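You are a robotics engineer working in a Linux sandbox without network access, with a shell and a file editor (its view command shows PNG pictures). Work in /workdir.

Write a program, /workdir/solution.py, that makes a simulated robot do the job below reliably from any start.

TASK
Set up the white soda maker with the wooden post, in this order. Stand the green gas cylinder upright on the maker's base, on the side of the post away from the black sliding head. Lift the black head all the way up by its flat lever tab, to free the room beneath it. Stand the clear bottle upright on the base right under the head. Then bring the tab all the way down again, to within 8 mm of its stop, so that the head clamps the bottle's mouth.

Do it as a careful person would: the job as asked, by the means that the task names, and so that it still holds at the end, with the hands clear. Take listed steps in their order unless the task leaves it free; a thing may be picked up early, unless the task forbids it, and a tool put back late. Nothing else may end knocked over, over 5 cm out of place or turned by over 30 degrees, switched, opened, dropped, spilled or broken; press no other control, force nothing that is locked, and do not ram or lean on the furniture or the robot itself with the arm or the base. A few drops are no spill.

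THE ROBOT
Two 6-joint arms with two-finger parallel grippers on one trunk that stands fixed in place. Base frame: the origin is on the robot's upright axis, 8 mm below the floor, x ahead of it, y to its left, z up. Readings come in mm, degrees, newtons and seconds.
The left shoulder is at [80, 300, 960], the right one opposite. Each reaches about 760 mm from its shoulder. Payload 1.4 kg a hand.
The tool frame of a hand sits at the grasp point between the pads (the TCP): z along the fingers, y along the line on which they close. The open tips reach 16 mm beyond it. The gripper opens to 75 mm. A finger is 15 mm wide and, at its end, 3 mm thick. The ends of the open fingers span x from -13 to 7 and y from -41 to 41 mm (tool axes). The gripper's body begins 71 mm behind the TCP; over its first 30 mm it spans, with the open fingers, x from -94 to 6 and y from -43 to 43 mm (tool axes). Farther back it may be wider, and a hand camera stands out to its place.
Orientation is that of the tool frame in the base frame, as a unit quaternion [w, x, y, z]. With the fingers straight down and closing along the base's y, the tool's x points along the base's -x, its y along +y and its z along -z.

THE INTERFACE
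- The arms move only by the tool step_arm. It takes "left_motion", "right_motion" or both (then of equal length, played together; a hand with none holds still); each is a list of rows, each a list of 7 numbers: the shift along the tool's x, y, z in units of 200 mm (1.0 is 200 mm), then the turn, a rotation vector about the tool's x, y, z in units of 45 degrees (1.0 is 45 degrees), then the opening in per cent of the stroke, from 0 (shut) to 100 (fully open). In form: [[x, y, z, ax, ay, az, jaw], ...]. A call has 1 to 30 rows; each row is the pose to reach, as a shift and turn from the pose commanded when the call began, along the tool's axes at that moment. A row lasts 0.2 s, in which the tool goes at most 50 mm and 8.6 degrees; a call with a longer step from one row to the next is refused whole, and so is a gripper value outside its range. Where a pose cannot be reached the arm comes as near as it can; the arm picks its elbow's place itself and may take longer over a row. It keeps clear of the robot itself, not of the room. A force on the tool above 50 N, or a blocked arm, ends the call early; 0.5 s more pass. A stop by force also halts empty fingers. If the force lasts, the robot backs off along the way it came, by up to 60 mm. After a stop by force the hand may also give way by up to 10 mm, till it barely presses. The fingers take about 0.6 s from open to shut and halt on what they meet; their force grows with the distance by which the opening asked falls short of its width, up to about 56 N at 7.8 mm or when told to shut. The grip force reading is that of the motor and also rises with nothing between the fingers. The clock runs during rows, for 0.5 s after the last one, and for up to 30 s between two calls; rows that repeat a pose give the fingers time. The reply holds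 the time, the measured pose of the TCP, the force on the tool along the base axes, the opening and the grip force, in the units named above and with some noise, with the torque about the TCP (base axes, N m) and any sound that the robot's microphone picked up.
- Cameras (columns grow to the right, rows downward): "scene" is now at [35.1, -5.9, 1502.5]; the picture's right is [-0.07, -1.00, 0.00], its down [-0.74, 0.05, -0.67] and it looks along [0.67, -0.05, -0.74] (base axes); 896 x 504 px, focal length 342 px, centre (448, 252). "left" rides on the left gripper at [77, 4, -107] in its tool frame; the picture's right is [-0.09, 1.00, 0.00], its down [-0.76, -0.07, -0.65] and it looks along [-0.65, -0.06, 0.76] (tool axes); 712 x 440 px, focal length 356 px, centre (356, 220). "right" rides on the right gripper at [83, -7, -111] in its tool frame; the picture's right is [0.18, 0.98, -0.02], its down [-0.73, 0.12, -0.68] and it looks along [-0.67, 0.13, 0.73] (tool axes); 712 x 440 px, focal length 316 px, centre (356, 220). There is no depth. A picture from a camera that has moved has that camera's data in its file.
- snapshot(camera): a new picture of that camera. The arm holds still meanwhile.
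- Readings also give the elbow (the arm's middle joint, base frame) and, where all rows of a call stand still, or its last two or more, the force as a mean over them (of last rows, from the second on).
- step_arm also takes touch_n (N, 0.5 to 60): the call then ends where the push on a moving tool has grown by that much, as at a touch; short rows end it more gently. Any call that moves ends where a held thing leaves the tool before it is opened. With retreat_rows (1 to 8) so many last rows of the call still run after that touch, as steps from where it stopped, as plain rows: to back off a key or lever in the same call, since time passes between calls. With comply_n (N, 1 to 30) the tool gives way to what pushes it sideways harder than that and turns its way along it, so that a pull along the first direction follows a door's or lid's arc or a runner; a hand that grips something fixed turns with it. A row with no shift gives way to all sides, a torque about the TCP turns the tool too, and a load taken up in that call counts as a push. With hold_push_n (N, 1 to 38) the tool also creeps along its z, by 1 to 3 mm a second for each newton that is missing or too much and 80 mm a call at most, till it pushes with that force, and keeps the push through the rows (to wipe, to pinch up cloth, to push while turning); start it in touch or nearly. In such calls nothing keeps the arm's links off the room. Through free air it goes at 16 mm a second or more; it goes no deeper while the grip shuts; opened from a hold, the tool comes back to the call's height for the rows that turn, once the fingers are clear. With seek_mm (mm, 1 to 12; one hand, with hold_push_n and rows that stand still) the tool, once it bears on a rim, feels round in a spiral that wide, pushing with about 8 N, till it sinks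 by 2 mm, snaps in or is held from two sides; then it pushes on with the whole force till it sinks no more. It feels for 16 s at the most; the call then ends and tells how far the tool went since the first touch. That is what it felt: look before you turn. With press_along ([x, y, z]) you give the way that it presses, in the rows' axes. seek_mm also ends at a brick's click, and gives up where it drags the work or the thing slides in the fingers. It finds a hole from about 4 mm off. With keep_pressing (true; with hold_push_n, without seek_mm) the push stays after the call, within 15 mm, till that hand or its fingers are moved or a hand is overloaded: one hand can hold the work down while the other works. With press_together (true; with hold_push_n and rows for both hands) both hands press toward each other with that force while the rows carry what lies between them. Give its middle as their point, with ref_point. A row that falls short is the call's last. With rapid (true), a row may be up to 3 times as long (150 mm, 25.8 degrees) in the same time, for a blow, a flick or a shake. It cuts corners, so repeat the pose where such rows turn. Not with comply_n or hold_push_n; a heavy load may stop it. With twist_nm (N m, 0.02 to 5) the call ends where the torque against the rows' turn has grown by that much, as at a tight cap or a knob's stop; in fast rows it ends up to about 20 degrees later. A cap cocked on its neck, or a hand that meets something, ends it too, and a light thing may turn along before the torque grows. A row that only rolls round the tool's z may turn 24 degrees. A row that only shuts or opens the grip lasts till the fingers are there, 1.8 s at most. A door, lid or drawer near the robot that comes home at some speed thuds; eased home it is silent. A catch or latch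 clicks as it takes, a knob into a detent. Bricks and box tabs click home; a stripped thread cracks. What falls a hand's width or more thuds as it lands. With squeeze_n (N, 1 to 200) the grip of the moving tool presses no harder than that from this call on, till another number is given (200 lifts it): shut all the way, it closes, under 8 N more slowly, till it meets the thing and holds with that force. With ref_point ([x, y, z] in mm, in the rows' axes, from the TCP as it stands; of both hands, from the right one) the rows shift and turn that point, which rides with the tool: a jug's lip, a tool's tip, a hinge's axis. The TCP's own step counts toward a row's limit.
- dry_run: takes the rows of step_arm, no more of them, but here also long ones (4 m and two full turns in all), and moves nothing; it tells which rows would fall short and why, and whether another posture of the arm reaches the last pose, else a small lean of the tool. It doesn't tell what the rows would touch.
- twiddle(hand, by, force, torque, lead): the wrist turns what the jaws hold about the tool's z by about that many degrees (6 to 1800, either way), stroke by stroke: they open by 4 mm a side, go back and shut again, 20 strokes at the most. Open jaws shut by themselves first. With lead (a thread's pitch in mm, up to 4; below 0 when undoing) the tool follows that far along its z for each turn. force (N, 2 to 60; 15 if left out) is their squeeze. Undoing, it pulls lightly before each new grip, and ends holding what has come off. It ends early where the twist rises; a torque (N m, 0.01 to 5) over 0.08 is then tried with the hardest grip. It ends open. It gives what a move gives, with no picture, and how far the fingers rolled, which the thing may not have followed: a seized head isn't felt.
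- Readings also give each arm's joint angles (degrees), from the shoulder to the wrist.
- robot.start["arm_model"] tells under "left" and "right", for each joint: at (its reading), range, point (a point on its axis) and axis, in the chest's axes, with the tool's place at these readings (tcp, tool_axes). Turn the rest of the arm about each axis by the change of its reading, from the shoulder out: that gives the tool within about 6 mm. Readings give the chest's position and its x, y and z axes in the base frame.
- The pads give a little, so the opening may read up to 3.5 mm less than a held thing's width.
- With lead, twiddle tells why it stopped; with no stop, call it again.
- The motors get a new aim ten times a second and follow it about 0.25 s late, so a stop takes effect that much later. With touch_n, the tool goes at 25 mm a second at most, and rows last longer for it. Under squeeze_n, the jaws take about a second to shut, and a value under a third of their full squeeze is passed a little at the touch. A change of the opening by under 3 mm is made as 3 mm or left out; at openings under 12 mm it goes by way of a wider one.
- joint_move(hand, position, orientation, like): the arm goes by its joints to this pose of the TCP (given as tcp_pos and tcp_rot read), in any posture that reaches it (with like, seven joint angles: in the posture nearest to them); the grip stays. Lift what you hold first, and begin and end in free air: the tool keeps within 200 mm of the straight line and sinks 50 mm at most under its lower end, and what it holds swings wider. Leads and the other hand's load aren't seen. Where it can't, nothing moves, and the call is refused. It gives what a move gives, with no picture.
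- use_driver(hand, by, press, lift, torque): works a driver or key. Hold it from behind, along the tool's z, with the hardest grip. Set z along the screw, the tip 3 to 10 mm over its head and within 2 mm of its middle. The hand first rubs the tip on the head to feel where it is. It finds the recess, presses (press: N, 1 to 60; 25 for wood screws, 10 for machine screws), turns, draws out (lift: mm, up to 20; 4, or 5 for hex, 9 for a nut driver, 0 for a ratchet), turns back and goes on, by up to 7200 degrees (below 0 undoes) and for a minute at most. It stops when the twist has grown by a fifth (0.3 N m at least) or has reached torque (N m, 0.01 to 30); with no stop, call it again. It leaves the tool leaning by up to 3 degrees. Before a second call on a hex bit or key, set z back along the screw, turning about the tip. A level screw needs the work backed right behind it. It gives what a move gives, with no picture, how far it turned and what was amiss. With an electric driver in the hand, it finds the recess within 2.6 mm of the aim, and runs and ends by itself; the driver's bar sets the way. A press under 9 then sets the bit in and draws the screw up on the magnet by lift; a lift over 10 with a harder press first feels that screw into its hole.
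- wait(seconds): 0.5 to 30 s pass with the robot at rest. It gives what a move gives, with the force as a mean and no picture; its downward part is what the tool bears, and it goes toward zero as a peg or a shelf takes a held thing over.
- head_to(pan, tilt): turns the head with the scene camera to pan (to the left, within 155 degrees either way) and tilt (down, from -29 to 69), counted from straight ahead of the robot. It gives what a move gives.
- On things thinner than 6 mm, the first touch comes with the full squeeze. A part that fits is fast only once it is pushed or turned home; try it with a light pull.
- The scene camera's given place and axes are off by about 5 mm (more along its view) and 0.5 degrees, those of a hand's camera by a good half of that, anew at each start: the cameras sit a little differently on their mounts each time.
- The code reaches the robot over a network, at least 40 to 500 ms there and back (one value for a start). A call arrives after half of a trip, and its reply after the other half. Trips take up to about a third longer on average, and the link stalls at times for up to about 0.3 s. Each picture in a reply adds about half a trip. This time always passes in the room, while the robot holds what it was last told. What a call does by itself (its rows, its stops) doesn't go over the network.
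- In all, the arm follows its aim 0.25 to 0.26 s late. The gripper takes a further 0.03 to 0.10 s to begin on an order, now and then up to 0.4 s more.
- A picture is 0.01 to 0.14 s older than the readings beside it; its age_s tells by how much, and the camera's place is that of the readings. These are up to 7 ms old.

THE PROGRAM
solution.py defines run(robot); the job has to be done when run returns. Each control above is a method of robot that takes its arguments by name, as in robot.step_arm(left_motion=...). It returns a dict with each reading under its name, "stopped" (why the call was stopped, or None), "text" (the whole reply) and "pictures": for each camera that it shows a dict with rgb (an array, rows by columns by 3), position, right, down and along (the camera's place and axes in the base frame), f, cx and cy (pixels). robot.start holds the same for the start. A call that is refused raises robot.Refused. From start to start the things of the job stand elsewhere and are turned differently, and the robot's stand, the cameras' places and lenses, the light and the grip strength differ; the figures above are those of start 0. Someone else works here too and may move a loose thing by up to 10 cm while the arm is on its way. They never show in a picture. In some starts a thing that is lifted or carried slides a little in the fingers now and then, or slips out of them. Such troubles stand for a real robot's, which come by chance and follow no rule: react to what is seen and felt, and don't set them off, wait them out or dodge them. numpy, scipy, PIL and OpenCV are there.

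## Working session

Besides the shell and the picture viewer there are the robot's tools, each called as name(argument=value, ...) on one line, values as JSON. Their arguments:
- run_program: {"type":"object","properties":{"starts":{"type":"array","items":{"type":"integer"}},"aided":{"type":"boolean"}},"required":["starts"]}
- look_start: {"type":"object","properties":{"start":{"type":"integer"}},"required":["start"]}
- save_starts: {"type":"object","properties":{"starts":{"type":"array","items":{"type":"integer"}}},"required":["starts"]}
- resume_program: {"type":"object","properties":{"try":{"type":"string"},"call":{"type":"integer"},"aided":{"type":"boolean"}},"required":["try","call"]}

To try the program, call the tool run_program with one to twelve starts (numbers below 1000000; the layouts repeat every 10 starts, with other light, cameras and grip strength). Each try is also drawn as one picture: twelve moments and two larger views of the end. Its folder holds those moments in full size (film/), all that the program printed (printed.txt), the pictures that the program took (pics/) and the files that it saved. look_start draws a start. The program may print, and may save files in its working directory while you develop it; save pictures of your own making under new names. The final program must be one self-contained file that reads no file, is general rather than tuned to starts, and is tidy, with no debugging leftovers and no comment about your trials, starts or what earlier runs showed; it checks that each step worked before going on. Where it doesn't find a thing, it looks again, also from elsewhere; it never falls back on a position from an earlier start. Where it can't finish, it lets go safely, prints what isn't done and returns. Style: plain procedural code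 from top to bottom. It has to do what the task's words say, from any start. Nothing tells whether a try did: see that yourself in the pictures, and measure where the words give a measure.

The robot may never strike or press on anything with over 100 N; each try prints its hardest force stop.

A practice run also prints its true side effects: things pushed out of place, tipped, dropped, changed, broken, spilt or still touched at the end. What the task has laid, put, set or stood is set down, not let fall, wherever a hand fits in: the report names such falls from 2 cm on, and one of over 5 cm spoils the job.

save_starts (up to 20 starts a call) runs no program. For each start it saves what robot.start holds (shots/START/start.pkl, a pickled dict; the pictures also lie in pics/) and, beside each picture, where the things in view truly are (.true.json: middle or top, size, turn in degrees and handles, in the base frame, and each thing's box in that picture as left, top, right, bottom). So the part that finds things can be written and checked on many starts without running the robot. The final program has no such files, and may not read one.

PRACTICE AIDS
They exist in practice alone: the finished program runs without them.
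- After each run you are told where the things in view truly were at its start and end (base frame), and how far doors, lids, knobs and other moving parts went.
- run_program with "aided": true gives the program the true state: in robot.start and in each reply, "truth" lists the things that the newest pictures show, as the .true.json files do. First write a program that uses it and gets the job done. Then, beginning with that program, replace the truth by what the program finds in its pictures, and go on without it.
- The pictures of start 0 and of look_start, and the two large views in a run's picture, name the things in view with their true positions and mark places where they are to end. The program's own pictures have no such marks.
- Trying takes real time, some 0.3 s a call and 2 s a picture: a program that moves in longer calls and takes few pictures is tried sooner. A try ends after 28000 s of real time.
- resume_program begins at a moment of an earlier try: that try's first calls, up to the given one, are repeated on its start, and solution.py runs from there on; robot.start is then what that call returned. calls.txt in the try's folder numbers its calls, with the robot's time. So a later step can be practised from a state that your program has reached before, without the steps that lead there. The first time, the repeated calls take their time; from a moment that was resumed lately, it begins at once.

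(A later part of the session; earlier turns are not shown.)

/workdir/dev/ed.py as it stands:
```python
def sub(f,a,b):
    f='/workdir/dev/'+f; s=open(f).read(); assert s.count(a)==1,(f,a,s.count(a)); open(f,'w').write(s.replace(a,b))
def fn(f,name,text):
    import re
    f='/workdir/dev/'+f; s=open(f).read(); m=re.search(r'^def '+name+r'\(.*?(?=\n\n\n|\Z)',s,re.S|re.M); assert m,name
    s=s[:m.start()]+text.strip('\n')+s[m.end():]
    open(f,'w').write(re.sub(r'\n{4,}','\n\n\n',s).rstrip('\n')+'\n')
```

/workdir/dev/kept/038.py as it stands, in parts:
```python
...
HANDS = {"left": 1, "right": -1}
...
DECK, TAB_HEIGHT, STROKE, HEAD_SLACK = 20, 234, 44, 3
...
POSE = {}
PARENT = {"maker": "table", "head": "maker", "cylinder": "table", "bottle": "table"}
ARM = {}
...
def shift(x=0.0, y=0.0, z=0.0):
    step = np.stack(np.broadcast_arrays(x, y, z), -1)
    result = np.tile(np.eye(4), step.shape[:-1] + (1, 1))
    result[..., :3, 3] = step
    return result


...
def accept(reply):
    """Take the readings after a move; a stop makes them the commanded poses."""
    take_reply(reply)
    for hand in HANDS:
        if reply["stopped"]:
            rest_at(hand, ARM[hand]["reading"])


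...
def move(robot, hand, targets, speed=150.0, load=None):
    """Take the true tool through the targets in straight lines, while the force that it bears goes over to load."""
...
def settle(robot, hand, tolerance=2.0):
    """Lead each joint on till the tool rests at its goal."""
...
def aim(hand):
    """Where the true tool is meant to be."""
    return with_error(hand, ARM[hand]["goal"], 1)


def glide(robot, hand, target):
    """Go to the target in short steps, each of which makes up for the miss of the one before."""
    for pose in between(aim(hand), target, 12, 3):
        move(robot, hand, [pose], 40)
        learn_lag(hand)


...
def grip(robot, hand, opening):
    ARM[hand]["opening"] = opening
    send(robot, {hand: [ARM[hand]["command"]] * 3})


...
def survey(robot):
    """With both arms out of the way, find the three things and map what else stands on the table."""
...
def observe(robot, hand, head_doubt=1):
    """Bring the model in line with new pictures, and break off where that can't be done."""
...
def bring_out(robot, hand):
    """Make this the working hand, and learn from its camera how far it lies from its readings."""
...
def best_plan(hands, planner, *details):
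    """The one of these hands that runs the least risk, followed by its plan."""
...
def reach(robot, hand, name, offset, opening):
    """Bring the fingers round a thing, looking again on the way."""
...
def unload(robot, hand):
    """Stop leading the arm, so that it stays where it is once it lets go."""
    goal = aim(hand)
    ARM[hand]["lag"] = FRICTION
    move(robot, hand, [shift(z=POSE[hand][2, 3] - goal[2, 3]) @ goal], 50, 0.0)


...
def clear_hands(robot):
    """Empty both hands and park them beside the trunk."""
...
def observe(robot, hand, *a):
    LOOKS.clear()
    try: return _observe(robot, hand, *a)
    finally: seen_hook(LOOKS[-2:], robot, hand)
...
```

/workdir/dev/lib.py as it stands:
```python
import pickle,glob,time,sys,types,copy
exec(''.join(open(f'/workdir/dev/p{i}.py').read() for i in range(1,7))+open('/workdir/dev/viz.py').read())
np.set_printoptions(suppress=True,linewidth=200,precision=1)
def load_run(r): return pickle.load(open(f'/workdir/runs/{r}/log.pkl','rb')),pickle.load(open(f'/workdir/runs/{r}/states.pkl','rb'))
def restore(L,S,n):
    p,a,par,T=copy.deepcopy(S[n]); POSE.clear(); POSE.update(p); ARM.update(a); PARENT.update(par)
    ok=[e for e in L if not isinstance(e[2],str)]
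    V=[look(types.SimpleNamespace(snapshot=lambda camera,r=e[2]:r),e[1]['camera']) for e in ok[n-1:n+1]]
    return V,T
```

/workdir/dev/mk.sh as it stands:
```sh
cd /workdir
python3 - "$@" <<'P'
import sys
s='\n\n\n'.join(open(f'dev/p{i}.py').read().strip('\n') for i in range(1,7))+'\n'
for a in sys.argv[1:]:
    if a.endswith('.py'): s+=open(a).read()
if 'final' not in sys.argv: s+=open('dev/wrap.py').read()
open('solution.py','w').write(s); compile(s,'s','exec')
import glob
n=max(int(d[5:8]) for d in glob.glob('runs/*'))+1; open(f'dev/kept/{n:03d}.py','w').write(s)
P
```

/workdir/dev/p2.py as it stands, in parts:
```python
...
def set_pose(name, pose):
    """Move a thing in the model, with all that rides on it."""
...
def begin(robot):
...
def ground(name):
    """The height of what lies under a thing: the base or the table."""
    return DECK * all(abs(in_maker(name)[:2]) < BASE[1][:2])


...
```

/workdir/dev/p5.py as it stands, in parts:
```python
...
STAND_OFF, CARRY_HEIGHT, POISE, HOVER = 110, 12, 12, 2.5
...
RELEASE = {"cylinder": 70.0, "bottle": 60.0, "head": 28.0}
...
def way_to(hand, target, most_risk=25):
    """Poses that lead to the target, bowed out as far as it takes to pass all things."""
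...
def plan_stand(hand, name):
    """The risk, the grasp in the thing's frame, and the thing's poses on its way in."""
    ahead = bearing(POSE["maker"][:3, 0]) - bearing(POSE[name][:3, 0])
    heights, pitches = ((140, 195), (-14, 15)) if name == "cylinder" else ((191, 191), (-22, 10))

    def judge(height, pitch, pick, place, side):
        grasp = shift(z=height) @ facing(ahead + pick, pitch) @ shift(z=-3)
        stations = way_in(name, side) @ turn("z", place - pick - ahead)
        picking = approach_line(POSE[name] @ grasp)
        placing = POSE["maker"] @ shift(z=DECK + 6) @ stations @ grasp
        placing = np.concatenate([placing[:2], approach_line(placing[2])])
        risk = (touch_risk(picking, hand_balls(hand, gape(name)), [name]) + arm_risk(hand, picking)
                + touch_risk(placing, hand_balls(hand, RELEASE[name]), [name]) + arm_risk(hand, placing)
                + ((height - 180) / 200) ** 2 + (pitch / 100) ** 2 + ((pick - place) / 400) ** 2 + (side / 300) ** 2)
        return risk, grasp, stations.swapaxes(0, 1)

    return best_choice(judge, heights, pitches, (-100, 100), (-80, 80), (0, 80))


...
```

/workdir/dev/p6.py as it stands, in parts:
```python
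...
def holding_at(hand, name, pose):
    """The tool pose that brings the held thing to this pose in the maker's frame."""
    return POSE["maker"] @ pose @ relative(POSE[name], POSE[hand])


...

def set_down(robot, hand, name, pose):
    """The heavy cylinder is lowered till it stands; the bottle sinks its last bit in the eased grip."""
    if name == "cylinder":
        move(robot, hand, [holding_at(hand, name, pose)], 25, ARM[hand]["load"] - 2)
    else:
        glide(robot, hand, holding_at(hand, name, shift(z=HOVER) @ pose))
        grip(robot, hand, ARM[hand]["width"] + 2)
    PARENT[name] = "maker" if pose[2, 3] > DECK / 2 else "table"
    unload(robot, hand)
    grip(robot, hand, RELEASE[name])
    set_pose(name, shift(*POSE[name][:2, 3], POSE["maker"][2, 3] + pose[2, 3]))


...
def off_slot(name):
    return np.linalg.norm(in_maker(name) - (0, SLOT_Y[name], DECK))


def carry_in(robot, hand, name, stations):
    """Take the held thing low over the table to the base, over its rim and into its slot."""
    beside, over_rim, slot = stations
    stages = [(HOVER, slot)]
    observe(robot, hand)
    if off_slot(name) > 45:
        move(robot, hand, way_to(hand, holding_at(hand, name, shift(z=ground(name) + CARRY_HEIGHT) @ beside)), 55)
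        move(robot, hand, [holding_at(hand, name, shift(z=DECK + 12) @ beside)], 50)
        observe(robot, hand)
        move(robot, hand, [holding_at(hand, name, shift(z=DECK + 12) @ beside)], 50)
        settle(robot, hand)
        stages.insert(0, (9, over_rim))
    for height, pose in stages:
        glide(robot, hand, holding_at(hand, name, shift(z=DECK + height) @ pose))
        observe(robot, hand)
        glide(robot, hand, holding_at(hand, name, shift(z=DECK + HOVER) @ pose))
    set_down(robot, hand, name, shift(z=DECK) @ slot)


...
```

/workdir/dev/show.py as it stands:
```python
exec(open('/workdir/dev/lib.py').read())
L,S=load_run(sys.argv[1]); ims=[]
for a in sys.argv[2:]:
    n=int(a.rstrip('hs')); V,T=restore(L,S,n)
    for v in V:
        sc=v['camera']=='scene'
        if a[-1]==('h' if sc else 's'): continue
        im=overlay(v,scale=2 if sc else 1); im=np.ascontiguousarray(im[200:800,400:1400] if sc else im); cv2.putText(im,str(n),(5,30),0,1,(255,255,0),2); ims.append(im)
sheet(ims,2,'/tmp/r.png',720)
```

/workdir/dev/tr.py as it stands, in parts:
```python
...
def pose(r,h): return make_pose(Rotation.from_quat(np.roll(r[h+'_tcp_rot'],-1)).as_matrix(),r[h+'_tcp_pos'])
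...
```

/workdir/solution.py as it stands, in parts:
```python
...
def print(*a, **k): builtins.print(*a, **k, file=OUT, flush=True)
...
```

```bash
cd /workdir; cat > dev/rep.py <<'P'
# rep.py run a b hand: write a solution that replays calls a+1..b and prints the truth
import pickle,sys
L=[e for e in pickle.load(open('/workdir/runs/%s/log.pkl'%sys.argv[1],'rb')) if not isinstance(e[2],str)]
a,b=map(int,sys.argv[2:4]); calls=[(k,e[1]) for k,e in enumerate(L) if a<k<=b and e[0]=='step_arm']
open('/workdir/solution.py','w').write('CALLS=%r\nH=%r\n'%(calls,sys.argv[4])+'''
def show(r,tag):
    for t in r["truth"]:
        if t["name"] in("soda bottle",): print(tag,t["centre"],t["tilt"],t["yaw"],r.get(H+"_tcp_pos"),r.get(H+"_grip_width"),r.get(H+"_wrist_force"))
def run(robot):
    show(robot.snapshot(camera=H),"s")
    for k,kw in CALLS: show(robot.step_arm(**kw),k)
''')
P
python3 dev/rep.py 038_start304 199 209 right
```

```text
(no output)
```

resume_program(try="038_start304", call=199, aided=true)

```text
start 304: the simulator could not run this start; take another
```

resume_program(try="038_start304", call=199, aided=true)

```text
start 304: the program ran to its end; ended at 374 s after 9 calls; force stops 0; side effects: none; picture: runs/044_start304/film.png
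truly, at the start (base frame, mm): gas cylinder middle [638.0, -397.0, 1004.0], turned 74.0 degrees; soda maker gas cylinder bay top [687.0, -277.0, 892.0], turned 176.0 degrees; soda maker sealing head middle [697.0, -128.0, 1106.0], slid to 44.0 (shut 0.0, open 44.0); soda bottle middle [595.0, 38.0, 972.0], turned 24.0 degrees; soda maker bottle stand top [695.0, -147.0, 892.0], turned 176.0 degrees
truly, at the end (base frame, mm): gas cylinder middle [689.0, -281.0, 1024.0], turned 101.0 degrees; soda maker gas cylinder bay top [689.0, -280.0, 892.0], turned 176.0 degrees; soda maker sealing head middle [699.0, -131.0, 1150.0], slid to 0.3 (shut 0.0, open 44.0); soda bottle middle [690.0, -168.0, 992.0], turned 3.0 degrees; soda maker bottle stand top [698.0, -150.0, 892.0], turned 176.0 degrees; soda maker middle [694.0, -210.0, 1039.0], turned 176.0 degrees; soda maker gas button middle [696.0, -180.0, 1212.0], slid to -0.0 (shut 0.0, open 6.0)
truly, parts that move: soda maker sealing head slides from 0 (shut) to 44 (open) mm: 44 at the start, 0 to 44 on the way, 0.3 at the end; soda maker gas button slides from 0 (shut) to 6 (open) mm: -0 at the start, -0 to -0 on the way, -0 at the end
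s [675.0, -143.0, 994.0] 0 13.0 None None None
200 [687.0, -147.0, 992.0] 0 13.0 [682.4, -148.6, 1093.7] 40.4 [-7.8, -3.0, -2.0]
201 [697.0, -150.0, 993.0] 0 13.0 [692.6, -151.1, 1094.6] 40.4 [-7.2, -2.1, -1.6]
204 [698.0, -151.0, 996.0] 0 13.0 [693.3, -152.3, 1098.0] 40.2 [-6.3, -0.8, -0.9]
205 [699.0, -151.0, 1000.0] 1 13.0 [694.0, -151.9, 1101.3] 40.2 [-11.0, -4.1, -1.9]
206 [697.0, -160.0, 994.0] 6 19.0 [693.7, -151.3, 1098.7] 42.4 [-0.6, -0.8, 0.6]
207 [697.0, -160.0, 994.0] 6 18.0 [694.4, -151.5, 1101.3] 42.2 [-3.4, -0.1, -0.7]
208 [697.0, -165.0, 993.0] 3 16.0 [694.5, -151.5, 1101.3] 60.4 [-2.4, 0.0, -2.3]
209 [690.0, -168.0, 992.0] 0 3.0 [589.4, -128.5, 1097.0] 60.2 [7.0, 4.3, 0.8]
```

```bash
cd /workdir; python3 dev/calls.py 038_start304 right 197 210 | cut -c1-100; python3 dev/show.py 038_start304 203h 211h
```

```text
197 step_ 2 359.6 [648, -139, 1096] [-6, -2, -1] 40.4 56.2
198 step_ 2 360.7 [659, -142, 1096] [-6, -1, -2] 40.4 56.0
199 step_ 2 361.8 [671, -144, 1095] [-2, -1, 0] 40.4 55.9
200 step_ 2 362.9 [682, -149, 1094] [-8, -2, -2] 40.4 55.6
201 step_ 2 364.0 [693, -151, 1095] [-7, -3, -1] 40.4 56.1
204 step_ 1 366.1 [694, -152, 1097] [-7, -2, -3] 40.2 55.5
205 step_ 1 367.0 [694, -152, 1100] [-7, -2, -1] 40.2 56.4
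206 step_ 3 368.8 [695, -151, 1101] [-3, 0, 0] 42.4 0.1
207 step_ 3 370.1 [695, -151, 1101] [0, 0, -2] 42.2 0.0
208 step_ 3 371.6 [695, -151, 1101] [-2, -1, -2] 60.4 0.1
209 step_ 8 373.9 [590, -128, 1098] [8, 4, 0] 60.2 0.0
```

```bash
cd /workdir; cat > solution.py <<'P'
def show(r,tag):
    for t in r["truth"]:
        if t["name"] in("soda bottle",): print(tag,t["centre"],t["tilt"],t["yaw"],r.get("right_grip_width"),r.get("right_gripper_force"))
def run(robot):
    show(robot.snapshot(camera="right"),"s")
    for o in (33,36,39,42,45,60):
        show(robot.step_arm(right_motion=[[0]*6+[o/.75]]),o)
P
```

```text
(no output)
```

resume_program(try="038_start304", call=204, aided=true)

```text
start 304: the program ran to its end; ended at 374 s after 7 calls; force stops 0; side effects: soda maker bottle is still touched; picture: runs/045_start304/film.png
truly, at the start (base frame, mm): gas cylinder middle [638.0, -397.0, 1004.0], turned 74.0 degrees; soda maker gas cylinder bay top [687.0, -277.0, 892.0], turned 176.0 degrees; soda maker sealing head middle [697.0, -128.0, 1106.0], slid to 44.0 (shut 0.0, open 44.0); soda bottle middle [595.0, 38.0, 972.0], turned 24.0 degrees; soda maker bottle stand top [695.0, -147.0, 892.0], turned 176.0 degrees
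truly, at the end (base frame, mm): gas cylinder middle [689.0, -281.0, 1024.0], turned 101.0 degrees; soda maker sealing head middle [698.0, -131.0, 1150.0], slid to 0.3 (shut 0.0, open 44.0); soda bottle middle [698.0, -163.0, 993.0], turned 11.0 degrees; soda maker middle [693.0, -210.0, 1039.0], turned 176.0 degrees; soda maker gas button middle [695.0, -180.0, 1212.0], slid to -0.0 (shut 0.0, open 6.0)
truly, parts that move: soda maker sealing head slides from 0 (shut) to 44 (open) mm: 44 at the start, 0.2 to 44 on the way, 0.3 at the end; soda maker gas button slides from 0 (shut) to 6 (open) mm: -0 at the start, -0 to -0 on the way, -0 at the end
s [698.0, -151.0, 995.0] 0 13.0 None None
33 [698.0, -151.0, 995.0] 0 13.0 40.2 56.1
36 [698.0, -151.0, 995.0] 0 13.0 40.2 55.9
39 [699.0, -151.0, 996.0] 0 13.0 40.8 13.5
42 [700.0, -158.0, 994.0] 4 11.0 42.2 2.4
45 [699.0, -159.0, 994.0] 4 11.0 45.2 0.2
60 [698.0, -163.0, 993.0] 2 11.0 60.2 0.6
```

```bash
cd /workdir; cat > solution.py <<'P'
def show(r,tag):
    for t in r["truth"]:
        if t["name"] in("soda bottle",): print(tag,t["centre"],t["tilt"],t["yaw"],r.get("right_grip_width"),r.get("right_gripper_force"))
def run(robot):
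    show(robot.snapshot(camera="right"),"s")
    for f in (35,20,10,4,1):
        show(robot.step_arm(right_motion=[[0]*7]*2,squeeze_n=f),f)
    for o in (44,60):
        show(robot.step_arm(right_motion=[[0]*6+[o/.75]]),o)
P
```

```text
(no output)
```

resume_program(try="038_start304", call=204, aided=true)

```text
start 304: the program ran to its end; ended at 374 s after 8 calls; force stops 0; side effects: the hand isn't clear of soda maker head; picture: runs/046_start304/film.png
truly, at the start (base frame, mm): gas cylinder middle [638.0, -397.0, 1004.0], turned 74.0 degrees; soda maker gas cylinder bay top [687.0, -277.0, 892.0], turned 176.0 degrees; soda maker sealing head middle [697.0, -128.0, 1106.0], slid to 44.0 (shut 0.0, open 44.0); soda bottle middle [595.0, 38.0, 972.0], turned 24.0 degrees; soda maker bottle stand top [695.0, -147.0, 892.0], turned 176.0 degrees
truly, at the end (base frame, mm): gas cylinder middle [689.0, -281.0, 1024.0], turned 101.0 degrees; soda maker sealing head middle [698.0, -131.0, 1150.0], slid to 0.3 (shut 0.0, open 44.0); soda bottle middle [702.0, -155.0, 992.0], turned 15.0 degrees; soda maker middle [693.0, -210.0, 1039.0], turned 176.0 degrees; soda maker gas button middle [695.0, -180.0, 1212.0], slid to -0.0 (shut 0.0, open 6.0)
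truly, parts that move: soda maker sealing head slides from 0 (shut) to 44 (open) mm: 44 at the start, 0.2 to 44 on the way, 0.3 at the end; soda maker gas button slides from 0 (shut) to 6 (open) mm: -0 at the start, -0 to -0 on the way, -0 at the end
s [698.0, -151.0, 995.0] 0 13.0 None None
35 [699.0, -151.0, 996.0] 0 13.0 40.4 34.5
20 [699.0, -151.0, 996.0] 0 13.0 40.4 23.2
10 [699.0, -151.0, 996.0] 0 13.0 40.8 12.4
4 [699.0, -151.0, 996.0] 0 13.0 41.0 7.0
1 [699.0, -151.0, 996.0] 0 13.0 41.2 5.4
44 [702.0, -154.0, 992.0] 0 15.0 44.0 0.0
60 [702.0, -155.0, 992.0] 0 15.0 60.0 0.2
```

```bash
cd /workdir; cat > dev/e11.py <<'P'


def run(robot):
    begin(robot); clear_hands(robot); survey(robot)
    hand, grasp, stations = best_plan(HANDS, plan_stand, "bottle")
    bring_out(robot, hand); reach(robot, hand, "bottle", grasp, 60.0); observe(robot, hand)
    T = lambda: np.array(TRUTH['soda bottle']['centre'])
    G = POSE['bottle'] @ grasp; t0 = T(); arm = ARM[hand]
    def rows(o, n=1, **k):
        accept(robot.step_arm(**{hand + '_motion': [[0] * 6 + [o / .75]] * n}, **k))
    res = {}
    for rep in range(3):
      for dz, depth in ((0, 0), (0, 9), (-4, 9)):
        for height in (3, -1.5):
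          for ease in (0, 1):
            if TRUTH['soda bottle']['tilt'] > 20: break
            g = shift(*(T() - t0) * (1, 1, 0)) @ shift(z=dz) @ G @ shift(z=depth)
            move(robot, hand, [g], 60); settle(robot, hand, 1.5)
            arm['opening'] = 0.0; rows(0, 3, squeeze_n=200)
            move(robot, hand, [shift(z=8) @ g], 40, 1.0)
            for k in range(5):
                d = t0 + (0, 0, max(height, 1)) - T()
                if k and abs(d[2]) < 1.1 and abs(d).max() < 4: break
                move(robot, hand, [shift(*(d * (1, 1, 0.8) + (0, 0, 4 * (k == 0)))) @ aim(hand)], 40)
            if height < 0: move(robot, hand, [shift(z=-2.5) @ aim(hand)], 25, 0.0)
            a = T(); ta = TRUTH['soda bottle']['tilt']
            if ease: rows(0, 2, squeeze_n=3)
            grip(robot, hand, 60.0); b = T(); tb = TRUTH['soda bottle']['tilt']; unload(robot, hand)
            d = (b - a) @ G[:3, :3]
            res.setdefault((dz, depth, height, ease), []).append('(%d %d z%d t%d%d)' % (round(d[2]), round(d[1]), a[2] - t0[2], ta, tb))
    for k, v in res.items(): print('RES', hand[0], k, *v)
P
bash dev/mk.sh dev/e11.py
```

```text
(no output)
```

run_program(starts=[304,302], aided=true)

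```text
start 304: the program ran to its end; ended at 482 s after 433 calls; force stops 0; side effects: soda maker bottle is still touched; picture: runs/047_start304/film.png
truly, at the start (base frame, mm): gas cylinder middle [638.0, -397.0, 1004.0], turned 74.0 degrees; soda maker gas cylinder bay top [687.0, -277.0, 892.0], turned 176.0 degrees; soda maker sealing head middle [697.0, -128.0, 1106.0], slid to 44.0 (shut 0.0, open 44.0); soda bottle middle [595.0, 38.0, 972.0], turned 24.0 degrees; soda maker bottle stand top [695.0, -147.0, 892.0], turned 176.0 degrees
truly, at the end (base frame, mm): gas cylinder middle [638.0, -397.0, 1004.0], turned 74.0 degrees; soda maker gas cylinder bay top [687.0, -277.0, 892.0], turned 176.0 degrees; soda maker sealing head middle [697.0, -128.0, 1106.0], slid to 44.0 (shut 0.0, open 44.0); soda bottle middle [600.0, 32.0, 972.0], turned 37.0 degrees; soda maker bottle stand top [695.0, -147.0, 892.0], turned 176.0 degrees; soda maker middle [692.0, -207.0, 1039.0], turned 176.0 degrees; soda maker gas button middle [693.0, -177.0, 1212.0], slid to -0.0 (shut 0.0, open 6.0)
truly, parts that move: soda maker sealing head slides from 0 (shut) to 44 (open) mm: 44 at the start, 44 to 44 on the way, 44 at the end; soda maker gas button slides from 0 (shut) to 6 (open) mm: -0 at the start, -0 to -0 on the way, -0 at the end

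start 302: the program ran to its end; ended at 481 s after 379 calls; force stops 0; side effects: the hand isn't clear of soda maker bottle; picture: runs/047_start302/film.png
truly, at the start (base frame, mm): gas cylinder middle [577.0, -262.0, 1013.0], turned -79.0 degrees; soda maker gas cylinder bay top [651.0, -39.0, 900.0], turned -163.0 degrees; soda maker sealing head middle [608.0, 104.0, 1114.0], slid to 44.0 (shut 0.0, open 44.0); soda bottle middle [516.0, 332.0, 980.0], turned 132.0 degrees; soda maker bottle stand top [614.0, 86.0, 900.0], turned -163.0 degrees; can of lager middle [792.0, -237.0, 955.0], turned 157.0 degrees; soda maker middle [631.0, 28.0, 1048.0], turned -163.0 degrees
truly, at the end (base frame, mm): gas cylinder middle [577.0, -262.0, 1013.0], turned -79.0 degrees; soda maker gas cylinder bay top [651.0, -39.0, 900.0], turned -163.0 degrees; soda maker sealing head middle [608.0, 104.0, 1114.0], slid to 44.0 (shut 0.0, open 44.0); soda bottle middle [515.0, 332.0, 980.0], turned 126.0 degrees; soda maker bottle stand top [614.0, 86.0, 900.0], turned -163.0 degrees; soda maker middle [631.0, 28.0, 1048.0], turned -163.0 degrees; champagne flute middle [812.0, 204.0, 975.0], turned 166.0 degrees; soda maker gas button middle [623.0, 57.0, 1220.0], slid to -0.0 (shut 0.0, open 6.0)
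truly, parts that move: soda maker sealing head slides from 0 (shut) to 44 (open) mm: 44 at the start, 44 to 44 on the way, 44 at the end; soda maker gas button slides from 0 (shut) to 6 (open) mm: -0 at the start, -0 to -0 on the way, -0 at the end
```

```bash
cd /workdir; d=$(ls -d runs/*_start304 | tail -1); e=$(ls -d runs/*_start302 | tail -1); paste <(grep RES $d/dbg.txt) <(grep RES $e/dbg.txt | sed 's/.*[01])  *(/(/;s/RES//' ); tail -3 $d/dbg.txt | cut -c1-200
```

```text
RES r (0, 0, 3, 0) (0 1 z2 t00) (-1 0 z3 t00) (1 -1 z3 t10)	(-1 1 z2 t00)
RES r (0, 0, 3, 1) (2 -1 z2 t00) (0 0 z1 t10) (-1 -1 z3 t00)	(1 0 z3 t00)
RES r (0, 0, -1.5, 0) (1 -1 z0 t10) (1 -1 z0 t10) (1 -1 z0 t10)	(0 1 z0 t00)
RES r (0, 0, -1.5, 1) (1 0 z0 t10) (1 0 z0 t10) (1 1 z0 t10)	(0 0 z0 t00)
RES r (0, 9, 3, 0) (1 -1 z2 t10) (5 7 z3 t00) (0 1 z2 t00)	(0 -1 z2 t00)
RES r (0, 9, 3, 1) (1 -1 z4 t00) (-1 0 z1 t10) (0 -1 z2 t00)	(1 -1 z2 t00)
RES r (0, 9, -1.5, 0) (0 0 z0 t00) (2 -1 z1 t20) (2 0 z0 t10)	(1 0 z0 t10)
RES r (0, 9, -1.5, 1) (1 -1 z0 t10) (0 0 z0 t00) (1 0 z0 t10)	(1 -1 z0 t10)
RES r (-4, 9, 3, 0) (2 -1 z3 t10) (1 -16 z3 t03) (-1 -10 z4 t00)	(0 0 z2 t00)
RES r (-4, 9, 3, 1) (-1 -1 z2 t10) (1 -10 z2 t55) (-1 -1 z4 t00)	(0 0 z2 t00)
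RES r (-4, 9, -1.5, 0) (1 -1 z0 t00) (0 -7 z1 t21) (1 -10 z0 t10)	(1 -1 z0 t10)
RES r (-4, 9, -1.5, 1) (2 -1 z0 t10) (2 -1 z1 t10) (0 -9 z0 t11)	(0 0 z0 t00)
RES r (-4, 9, 3, 1) (-1 -1 z2 t10) (1 -10 z2 t55) (-1 -1 z4 t00)
RES r (-4, 9, -1.5, 0) (1 -1 z0 t00) (0 -7 z1 t21) (1 -10 z0 t10)
RES r (-4, 9, -1.5, 1) (2 -1 z0 t10) (2 -1 z1 t10) (0 -9 z0 t11)
```

```bash
cd /workdir; grep RES runs/047_start302/dbg.txt; python3 - <<'P'
s=open('/workdir/dev/e11.py').read()
s=s.replace('((0, 0), (0, 9), (-4, 9))','((-4, 9), (-4, 0), (-4, -5), (2, 0))').replace('(3, -1.5)','(3,)').replace('ease in (0, 1)','ease in (200, 25, 12)').replace('squeeze_n=200)','squeeze_n=ease); rows(0, 3); w = arm["width"]').replace("            if ease: rows(0, 2, squeeze_n=3)\n","").replace('range(3)','range(4)').replace("z%d t%d%d)'","w%.1f t%d%d)'").replace('a[2] - t0[2]','w')
open('/workdir/dev/e12.py','w').write(s)
P
bash dev/mk.sh dev/e12.py
```

```text
RES l (0, 0, 3, 0) (-1 1 z3 t00) (1 -1 z2 t00) (-1 1 z2 t00)
RES l (0, 0, 3, 1) (-1 1 z2 t00) (0 1 z4 t10) (1 0 z3 t00)
RES l (0, 0, -1.5, 0) (0 1 z0 t00) (0 1 z1 t10) (0 1 z0 t00)
RES l (0, 0, -1.5, 1) (2 1 z1 t10) (2 2 z0 t10) (0 0 z0 t00)
RES l (0, 9, 3, 0) (1 0 z3 t00) (0 1 z4 t10) (0 -1 z2 t00)
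RES l (0, 9, 3, 1) (0 0 z2 t00) (1 0 z2 t00) (1 -1 z2 t00)
RES l (0, 9, -1.5, 0) (0 1 z0 t10) (1 0 z0 t10) (1 0 z0 t10)
RES l (0, 9, -1.5, 1) (1 2 z1 t10) (1 2 z1 t10) (1 -1 z0 t10)
RES l (-4, 9, 3, 0) (-1 1 z3 t10) (0 0 z2 t00) (0 0 z2 t00)
RES l (-4, 9, 3, 1) (0 1 z2 t00) (-1 1 z2 t00) (0 0 z2 t00)
RES l (-4, 9, -1.5, 0) (2 1 z1 t10) (0 1 z0 t00) (1 -1 z0 t10)
RES l (-4, 9, -1.5, 1) (1 0 z1 t10) (1 1 z0 t10) (0 0 z0 t00)
```

run_program(starts=[304,224], aided=true)

```text
start 304: the program ran to its end; ended at 724 s after 623 calls; force stops 0; side effects: the hand isn't clear of soda maker bottle; picture: runs/048_start304/film.png
truly, at the start (base frame, mm): gas cylinder middle [638.0, -397.0, 1004.0], turned 74.0 degrees; soda maker gas cylinder bay top [687.0, -277.0, 892.0], turned 176.0 degrees; soda maker sealing head middle [697.0, -128.0, 1106.0], slid to 44.0 (shut 0.0, open 44.0); soda bottle middle [595.0, 38.0, 972.0], turned 24.0 degrees; soda maker bottle stand top [695.0, -147.0, 892.0], turned 176.0 degrees
truly, at the end (base frame, mm): gas cylinder middle [638.0, -397.0, 1004.0], turned 74.0 degrees; soda maker gas cylinder bay top [687.0, -277.0, 892.0], turned 176.0 degrees; soda maker sealing head middle [697.0, -128.0, 1106.0], slid to 44.0 (shut 0.0, open 44.0); soda bottle middle [593.0, 37.0, 972.0], turned 6.0 degrees; soda maker bottle stand top [695.0, -147.0, 892.0], turned 176.0 degrees; soda maker middle [692.0, -207.0, 1039.0], turned 176.0 degrees; soda maker gas button middle [693.0, -177.0, 1212.0], slid to -0.0 (shut 0.0, open 6.0)
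truly, parts that move: soda maker sealing head slides from 0 (shut) to 44 (open) mm: 44 at the start, 44 to 44 on the way, 44 at the end; soda maker gas button slides from 0 (shut) to 6 (open) mm: -0 at the start, -0 to -0 on the way, -0 at the end

start 224: the program ran to its end; ended at 663 s after 575 calls; force stops 0; side effects: the hand isn't clear of soda maker bottle; picture: runs/048_start224/film.png
truly, at the start (base frame, mm): gas cylinder middle [638.0, -397.0, 1004.0], turned 74.0 degrees; soda maker gas cylinder bay top [687.0, -277.0, 892.0], turned 176.0 degrees; soda maker sealing head middle [697.0, -128.0, 1106.0], slid to 44.0 (shut 0.0, open 44.0); soda bottle middle [595.0, 38.0, 972.0], turned 24.0 degrees; soda maker bottle stand top [695.0, -147.0, 892.0], turned 176.0 degrees
truly, at the end (base frame, mm): gas cylinder middle [638.0, -397.0, 1004.0], turned 74.0 degrees; soda maker gas cylinder bay top [687.0, -277.0, 892.0], turned 176.0 degrees; soda maker sealing head middle [697.0, -128.0, 1106.0], slid to 44.0 (shut 0.0, open 44.0); soda bottle middle [592.0, 37.0, 972.0], turned 39.0 degrees; soda maker bottle stand top [695.0, -147.0, 892.0], turned 176.0 degrees; soda maker middle [692.0, -207.0, 1039.0], turned 176.0 degrees; soda maker gas button middle [693.0, -177.0, 1212.0], slid to -0.0 (shut 0.0, open 6.0)
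truly, parts that move: soda maker sealing head slides from 0 (shut) to 44 (open) mm: 44 at the start, 44 to 44 on the way, 44 at the end; soda maker gas button slides from 0 (shut) to 6 (open) mm: -0 at the start, -0 to -0 on the way, -0 at the end
```

```bash
cd /workdir; grep -h RES runs/048*/dbg.txt
```

```text
RES r (-4, 9, 3, 200) (1 1 w40.4 t10) (0 1 w39.6 t00) (0 1 w39.6 t00) (1 0 w38.8 t00)
RES r (-4, 9, 3, 25) (1 1 w40.8 t10) (1 2 w40.4 t10) (1 1 w40.4 t10) (0 1 w39.2 t00)
RES r (-4, 9, 3, 12) (1 0 w40.8 t00) (1 0 w40.4 t00) (0 1 w40.4 t10) (0 0 w39.2 t10)
RES r (-4, 0, 3, 200) (0 -12 w41.2 t03) (1 1 w40.8 t10) (4 -14 w40.8 t12) (0 0 w39.6 t00)
RES r (-4, 0, 3, 25) (1 -2 w41.6 t10) (1 0 w40.8 t00) (1 -2 w40.8 t10) (1 1 w40.0 t10)
RES r (-4, 0, 3, 12) (0 0 w41.6 t00) (1 2 w41.2 t10) (2 0 w40.8 t01) (-1 1 w40.0 t10)
RES r (-4, -5, 3, 200) (1 1 w40.8 t10) (0 -2 w41.2 t10) (0 0 w40.4 t00) (0 1 w39.6 t00)
RES r (-4, -5, 3, 25) (1 1 w41.6 t00) (-1 -1 w41.2 t10) (1 2 w40.8 t10) (0 -1 w40.0 t00)
RES r (-4, -5, 3, 12) (0 0 w41.6 t00) (0 0 w41.6 t00) (1 2 w40.8 t10) (1 0 w40.4 t10)
RES r (2, 0, 3, 200) (0 0 w40.8 t00) (0 -1 w40.8 t00) (0 0 w40.0 t00) (1 -1 w39.6 t00)
RES r (2, 0, 3, 25) (0 0 w40.8 t00) (1 0 w41.2 t00) (0 3 w40.0 t11) (0 0 w40.0 t00)
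RES r (2, 0, 3, 12) (1 0 w41.2 t00) (0 0 w41.2 t00) (1 1 w40.0 t00) (-3 -2 w40.4 t00)
RES r (-4, 9, 3, 200) (2 -17 w39.2 t05) (-1 1 w40.2 t10) (-1 0 w40.2 t00) (0 -2 w40.2 t00)
RES r (-4, 9, 3, 25) (1 -1 w39.8 t10) (0 1 w40.6 t00) (-1 -1 w40.4 t00) (0 1 w40.6 t10)
RES r (-4, 9, 3, 12) (0 1 w39.2 t00) (0 1 w41.6 t00) (0 2 w40.8 t10) (0 2 w40.8 t10)
RES r (-4, 0, 3, 200) (1 2 w39.6 t10) (0 0 w41.0 t10) (0 2 w41.2 t10) (0 1 w41.2 t10)
RES r (-4, 0, 3, 25) (0 10 w40.0 t11) (0 14 w41.6 t03) (0 1 w41.8 t10) (0 3 w41.2 t10)
RES r (-4, 0, 3, 12) (0 2 w40.4 t10) (-1 4 w41.6 t20) (2 20 w41.6 t19) (-1 1 w41.6 t10)
RES r (-4, -5, 3, 200) (-1 0 w39.8 t10) (0 5 w41.2 t10) (1 5 w41.6 t31) (1 2 w41.2 t10)
RES r (-4, -5, 3, 25) (1 0 w40.4 t10) (-1 1 w41.6 t10) (0 3 w41.4 t10) (0 1 w41.6 t10)
RES r (-4, -5, 3, 12) (3 1 w40.2 t10) (1 2 w42.2 t10) (0 1 w41.6 t10) (0 2 w41.6 t10)
RES r (2, 0, 3, 200) (0 1 w40.8 t10) (0 0 w40.8 t00) (-1 0 w40.8 t00) (0 0 w40.8 t00)
RES r (2, 0, 3, 25) (1 2 w41.0 t10) (0 1 w41.2 t10) (1 1 w41.2 t10) (0 0 w41.0 t00)
RES r (2, 0, 3, 12) (-1 1 w41.4 t10) (0 0 w41.2 t00) (0 0 w41.2 t00) (-1 0 w41.4 t10)
```

```bash
cd /workdir; python3 - <<'P'
import pickle,numpy as np,glob
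np.set_printoptions(suppress=True,precision=0)
for d in sorted(glob.glob('runs/03[038]_*')):
    S=pickle.load(open(d+'/states.pkl','rb')); o=[]; prev=None
    for n,(P,A,PA,T) in S.items():
        m=(np.linalg.inv(P['maker'])@P['bottle'])[:3,3]
        if PA['bottle'] in A: g=(np.linalg.inv(P['bottle'])@P[PA['bottle']]); o.append('%.0f'%g[2,3]); prev=m; dep=-g[:2,3]@g[:2,2]
        elif prev is not None: o.append('d%.0f %s->%s'%(dep,prev,m[:2])); prev=None
    print(d[-12:],*o)
P
```

```text
030_start210 191 191 191 191 d4 [-2. 61. 22.]->[ 5. 62.]
030_start211 189 188 187 187 d3 [-1. 61. 23.]->[ 4. 58.]
030_start212 191 192 191 191 d4 [-0. 62. 23.]->[ 4. 58.]
030_start213 191 190 189 188 d6 [ 1. 58. 22.]->[ 3. 59.]
030_start214 206 d11 [-88. 236.   7.]->[-105.  231.] 191 191 196 192 d2 [ 9. 57. 25.]->[-3. 59.]
030_start215 187 187 188 189 d1 [-1. 63. 22.]->[-3. 67.] 188 188 d2 [-1. 60. 22.]->[ 3. 59.]
030_start216 191 190 191 190 d3 [ 1. 63. 22.]->[ 4. 59.]
030_start217 190 190 190 189 d3 [-2. 60. 23.]->[ 1. 57.]
030_start218 190 190 190 190 d3 [ 0. 60. 22.]->[ 3. 60.]
030_start219 189 189 188 188 d4 [ 2. 62. 22.]->[ 5. 62.]
033_start204 188 188 189 188 d3 [-3. 59. 22.]->[-1. 61.]
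033_start207 190 189 189 189 d3 [-3. 61. 22.]->[-2. 59.]
033_start214 189 189 189 190 d2 [-5. 58. 21.]->[-0. 60.]
033_start215 190 190 189 190 d2 [-7. 59. 22.]->[-1. 59.]
033_start224 190 189 190 190 d2 [-7. 58. 21.]->[ 4. 51.] 195 197 d-2 [14. 53. 15.]->[-6. 52.] 190 190 d3 [-7. 64. 21.]->[-0. 57.]
038_start300 191 191 190 190 d3 [-2. 60. 23.]->[ 6. 56.]
038_start301 189 189 188 188 d4 [-2. 64. 22.]->[ 5. 60.]
038_start302 190 190 191 191 d3 [-1. 64. 23.]->[ 4. 58.]
038_start303 188 187 186 185 d4 [ 2. 57. 23.]->[ 1. 61.]
038_start304 191 191 192 192 d2 [-2. 61. 19.]->[-7. 41.] 189 189 d3 [-2. 59. 21.]->[ 2. 61.]
038_start305 192 191 191 192 d3 [-6. 62. 22.]->[ 3. 57.]
038_start306 190 190 190 191 d2 [-0. 59. 22.]->[ 1. 62.]
038_start307 189 189 193 189 d1 [ 1. 60. 26.]->[ 0. 60.]
038_start308 189 188 188 188 d1 [-0. 61. 22.]->[ 8. 68.] 188 188 d3 [-3. 61. 22.]->[ 3. 61.]
038_start309
```

```bash
cd /workdir; for s in 305 308; do grep -E 'w(39|4[01]) ' runs/038_start$s/dbg.txt | sed 's/|m.*|b/|b/' | sed -n 4p; done
```

```text
186 obs r e[-12.1 -1.3 2.1 1.8 -0.5 2.8] miss[0 1 0] L1.6 w40 |b 0/90[-6 62 22]1
191 obs l e[-3.4 2.7 -6.9 0.8 -0.1 0.5] miss[-1 -1 1] L0.8 w40 |b 78/89[0 61 22]0
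```

```bash
cd /workdir; python3 dev/rep.py 038_start305 183 193 right
```

```text
(no output)
```

resume_program(try="038_start305", call=183, aided=true)

```text
start 305: the program ran to its end; ended at 324 s after 8 calls; force stops 0; side effects: none; picture: runs/049_start305/film.png
truly, at the start (base frame, mm): gas cylinder middle [680.0, -354.0, 1020.0], turned -15.0 degrees; soda maker gas cylinder bay top [674.0, -222.0, 908.0], turned 175.0 degrees; soda maker sealing head middle [688.0, -74.0, 1122.0], slid to 44.0 (shut 0.0, open 44.0); soda bottle middle [647.0, 132.0, 988.0], turned 92.0 degrees; soda maker bottle stand top [686.0, -93.0, 908.0], turned 175.0 degrees; soda maker middle [681.0, -152.0, 1055.0], turned 175.0 degrees
truly, at the end (base frame, mm): gas cylinder middle [675.0, -222.0, 1040.0], turned 12.0 degrees; soda maker gas cylinder bay top [675.0, -222.0, 908.0], turned 175.0 degrees; soda maker sealing head middle [688.0, -74.0, 1166.0], slid to 0.4 (shut 0.0, open 44.0); soda bottle middle [691.0, -96.0, 1008.0], turned 55.0 degrees; soda maker middle [681.0, -152.0, 1055.0], turned 175.0 degrees; soda maker gas button middle [684.0, -122.0, 1228.0], slid to -0.0 (shut 0.0, open 6.0)
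truly, parts that move: soda maker sealing head slides from 0 (shut) to 44 (open) mm: 44 at the start, -0 to 44 on the way, 0.4 at the end; soda maker gas button slides from 0 (shut) to 6 (open) mm: -0 at the start, -0 to -0 on the way, -0 at the end
s [673.0, -93.0, 1009.0] 1 53.0 None None None
184 [684.0, -93.0, 1008.0] 1 52.0 [693.5, -93.9, 1096.0] 39.8 [-7.7, -3.4, -0.8]
187 [689.0, -94.0, 1009.0] 1 53.0 [695.7, -95.1, 1097.6] 39.8 [4.6, 4.1, 0.5]
188 [689.0, -94.0, 1009.0] 1 53.0 [695.6, -95.2, 1096.5] 39.8 [2.8, 1.8, 1.3]
189 [691.0, -95.0, 1008.0] 0 54.0 [695.6, -95.4, 1098.8] 41.8 [-0.6, -0.3, 0.4]
190 [691.0, -96.0, 1008.0] 0 55.0 [696.0, -96.2, 1094.8] 41.8 [3.4, 2.1, 0.2]
191 [691.0, -96.0, 1008.0] 0 55.0 [696.3, -96.3, 1094.3] 59.8 [-3.6, -2.2, -1.5]
192 [691.0, -96.0, 1008.0] 0 55.0 [590.1, -66.5, 1093.1] 59.8 [5.4, 3.4, 1.0]
```

```bash
cd /workdir; python3 dev/rep.py 038_start308 188 198 left
```

```text
(no output)
```

resume_program(try="038_start308", call=188, aided=true)

```text
start 308: the program ran to its end; ended at 311 s after 8 calls; force stops 0; side effects: none; picture: runs/050_start308/film.png
truly, at the start (base frame, mm): gas cylinder middle [613.0, -166.0, 1018.0], turned -65.0 degrees; soda maker gas cylinder bay top [674.0, 24.0, 906.0], turned -174.0 degrees; soda maker sealing head middle [660.0, 172.0, 1120.0], slid to 44.0 (shut 0.0, open 44.0); soda bottle middle [500.0, 212.0, 986.0], turned 176.0 degrees; soda maker bottle stand top [662.0, 153.0, 906.0], turned -174.0 degrees; tin of beetroot middle [770.0, -254.0, 941.0], turned 155.0 degrees; muscade spice jar middle [719.0, 323.0, 932.0], turned -137.0 degrees
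truly, at the end (base frame, mm): gas cylinder middle [677.0, 21.0, 1038.0], turned -47.0 degrees; soda maker gas cylinder bay top [675.0, 24.0, 906.0], turned -175.0 degrees; soda maker sealing head middle [662.0, 173.0, 1163.0], slid to 0.3 (shut 0.0, open 44.0); soda bottle middle [668.0, 159.0, 1006.0], turned 151.0 degrees; soda maker bottle stand top [663.0, 154.0, 906.0], turned -175.0 degrees; soda maker middle [669.0, 94.0, 1053.0], turned -175.0 degrees; soda maker gas button middle [666.0, 124.0, 1225.0], slid to -0.0 (shut 0.0, open 6.0); tin of carrots middle [831.0, -133.0, 941.0], turned -122.0 degrees
truly, parts that move: soda maker sealing head slides from 0 (shut) to 44 (open) mm: 44 at the start, -0 to 44 on the way, 0.3 at the end; soda maker gas button slides from 0 (shut) to 6 (open) mm: -0 at the start, -0 to -0 on the way, -0 at the end
s [652.0, 155.0, 1008.0] 1 152.0 None None None
189 [662.0, 154.0, 1007.0] 0 152.0 [664.2, 154.3, 1099.8] 40.3 [-9.4, 2.6, -3.6]
192 [661.0, 155.0, 1006.0] 0 153.0 [663.8, 154.4, 1100.0] 40.3 [0.0, -1.1, -2.1]
193 [661.0, 155.0, 1006.0] 0 153.0 [664.0, 154.4, 1099.9] 40.3 [-4.3, 0.6, -1.4]
194 [667.0, 157.0, 1006.0] 1 151.0 [664.0, 152.8, 1103.0] 42.3 [-1.5, 0.5, -1.0]
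195 [667.0, 157.0, 1006.0] 1 151.0 [664.2, 153.4, 1102.8] 42.3 [-0.5, -0.5, -1.9]
196 [668.0, 159.0, 1006.0] 0 151.0 [664.2, 153.1, 1102.8] 60.2 [0.3, 0.3, -2.1]
197 [668.0, 159.0, 1006.0] 0 151.0 [553.4, 153.3, 1101.0] 60.2 [5.5, -2.1, -0.4]
```

```bash
cd /workdir/dev; python3 - <<'P'
from ed import *
fn('p6.py','set_down','''def set_down(robot, hand, name, pose):
    """Lower the held thing to this pose and let go; the heavy cylinder must first rest with all its weight."""
    glide(robot, hand, holding_at(hand, name, shift(z=HOVER) @ pose))
    if name == "cylinder":
        move(robot, hand, [holding_at(hand, name, pose)], 25, ARM[hand]["load"] - 2)
        unload(robot, hand)
    PARENT[name] = "maker" if pose[2, 3] > DECK / 2 else "table"
    grip(robot, hand, RELEASE[name])
    move(robot, hand, [], load=0.0)
    set_pose(name, shift(*POSE[name][:2, 3], POSE["maker"][2, 3] + pose[2, 3]))
''')
fn('p6.py','carry_in','''def carry_in(robot, hand, name, stations):
    """Take the held thing low over the table to the base, over its rim and into its slot."""
    beside, over_rim, slot = stations
    observe(robot, hand)
    if off_slot(name) > 45:
        move(robot, hand, way_to(hand, holding_at(hand, name, shift(z=ground(name) + CARRY_HEIGHT) @ beside)), 55)
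        move(robot, hand, [holding_at(hand, name, shift(z=DECK + 12) @ beside)], 50)
        observe(robot, hand)
        move(robot, hand, [holding_at(hand, name, shift(z=DECK + 12) @ beside)], 50)
        settle(robot, hand)
        glide(robot, hand, holding_at(hand, name, shift(z=DECK + 9) @ over_rim))
        observe(robot, hand)
        glide(robot, hand, holding_at(hand, name, shift(z=DECK + HOVER) @ over_rim))
    glide(robot, hand, holding_at(hand, name, shift(z=DECK + HOVER) @ slot))
    observe(robot, hand)
    set_down(robot, hand, name, shift(z=DECK) @ slot)
''')
sub('p5.py','(191, 191)','(193.5, 193.5)')
P
cd ..; python3 dev/calls.py 038_start304 right 222 240 | cut -c1-90
```

```text
222 step_ 6 391.6 [679, -164, 1092] [-11, -4, -1] 60.2 0.0
223 step_ 1 392.5 [680, -164, 1092] [-10, -5, -1] 60.2 0.0
224 step_ 1 393.4 [682, -165, 1091] [-9, -2, -1] 60.2 0.1
225 step_ 1 394.3 [682, -168, 1089] [3, 5, 1] 60.2 0.1
228 step_ 1 396.3 [686, -168, 1088] [-12, -4, -1] 60.2 0.0
229 step_ 3 397.8 [688, -169, 1088] [-4, -1, 0] 39.6 55.9
230 step_ 2 398.9 [689, -169, 1090] [-7, -2, -4] 39.6 56.2
231 step_ 2 400.0 [689, -169, 1090] [0, 1, -4] 39.6 56.0
232 step_ 2 401.1 [689, -169, 1091] [2, 3, -5] 39.6 55.6
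233 step_ 1 402.0 [689, -169, 1091] [-4, -1, -5] 39.6 55.7
234 step_ 1 402.9 [689, -169, 1092] [3, 3, -5] 39.6 55.9
235 step_ 1 403.8 [689, -169, 1092] [-8, -3, -8] 39.6 55.4
236 step_ 1 404.7 [690, -169, 1092] [-15, -8, -11] 39.6 55.7
237 step_ 1 405.6 [692, -169, 1091] [-16, -6, -7] 39.6 56.1
238 step_ 3 407.5 [693, -169, 1092] [-3, 0, -5] 41.6 0.4
239 step_ 7 409.6 [692, -168, 1089] [4, 3, 0] 41.6 0.0
240 step_ 3 411.1 [692, -166, 1088] [1, 1, 0] 60.4 0.0
```

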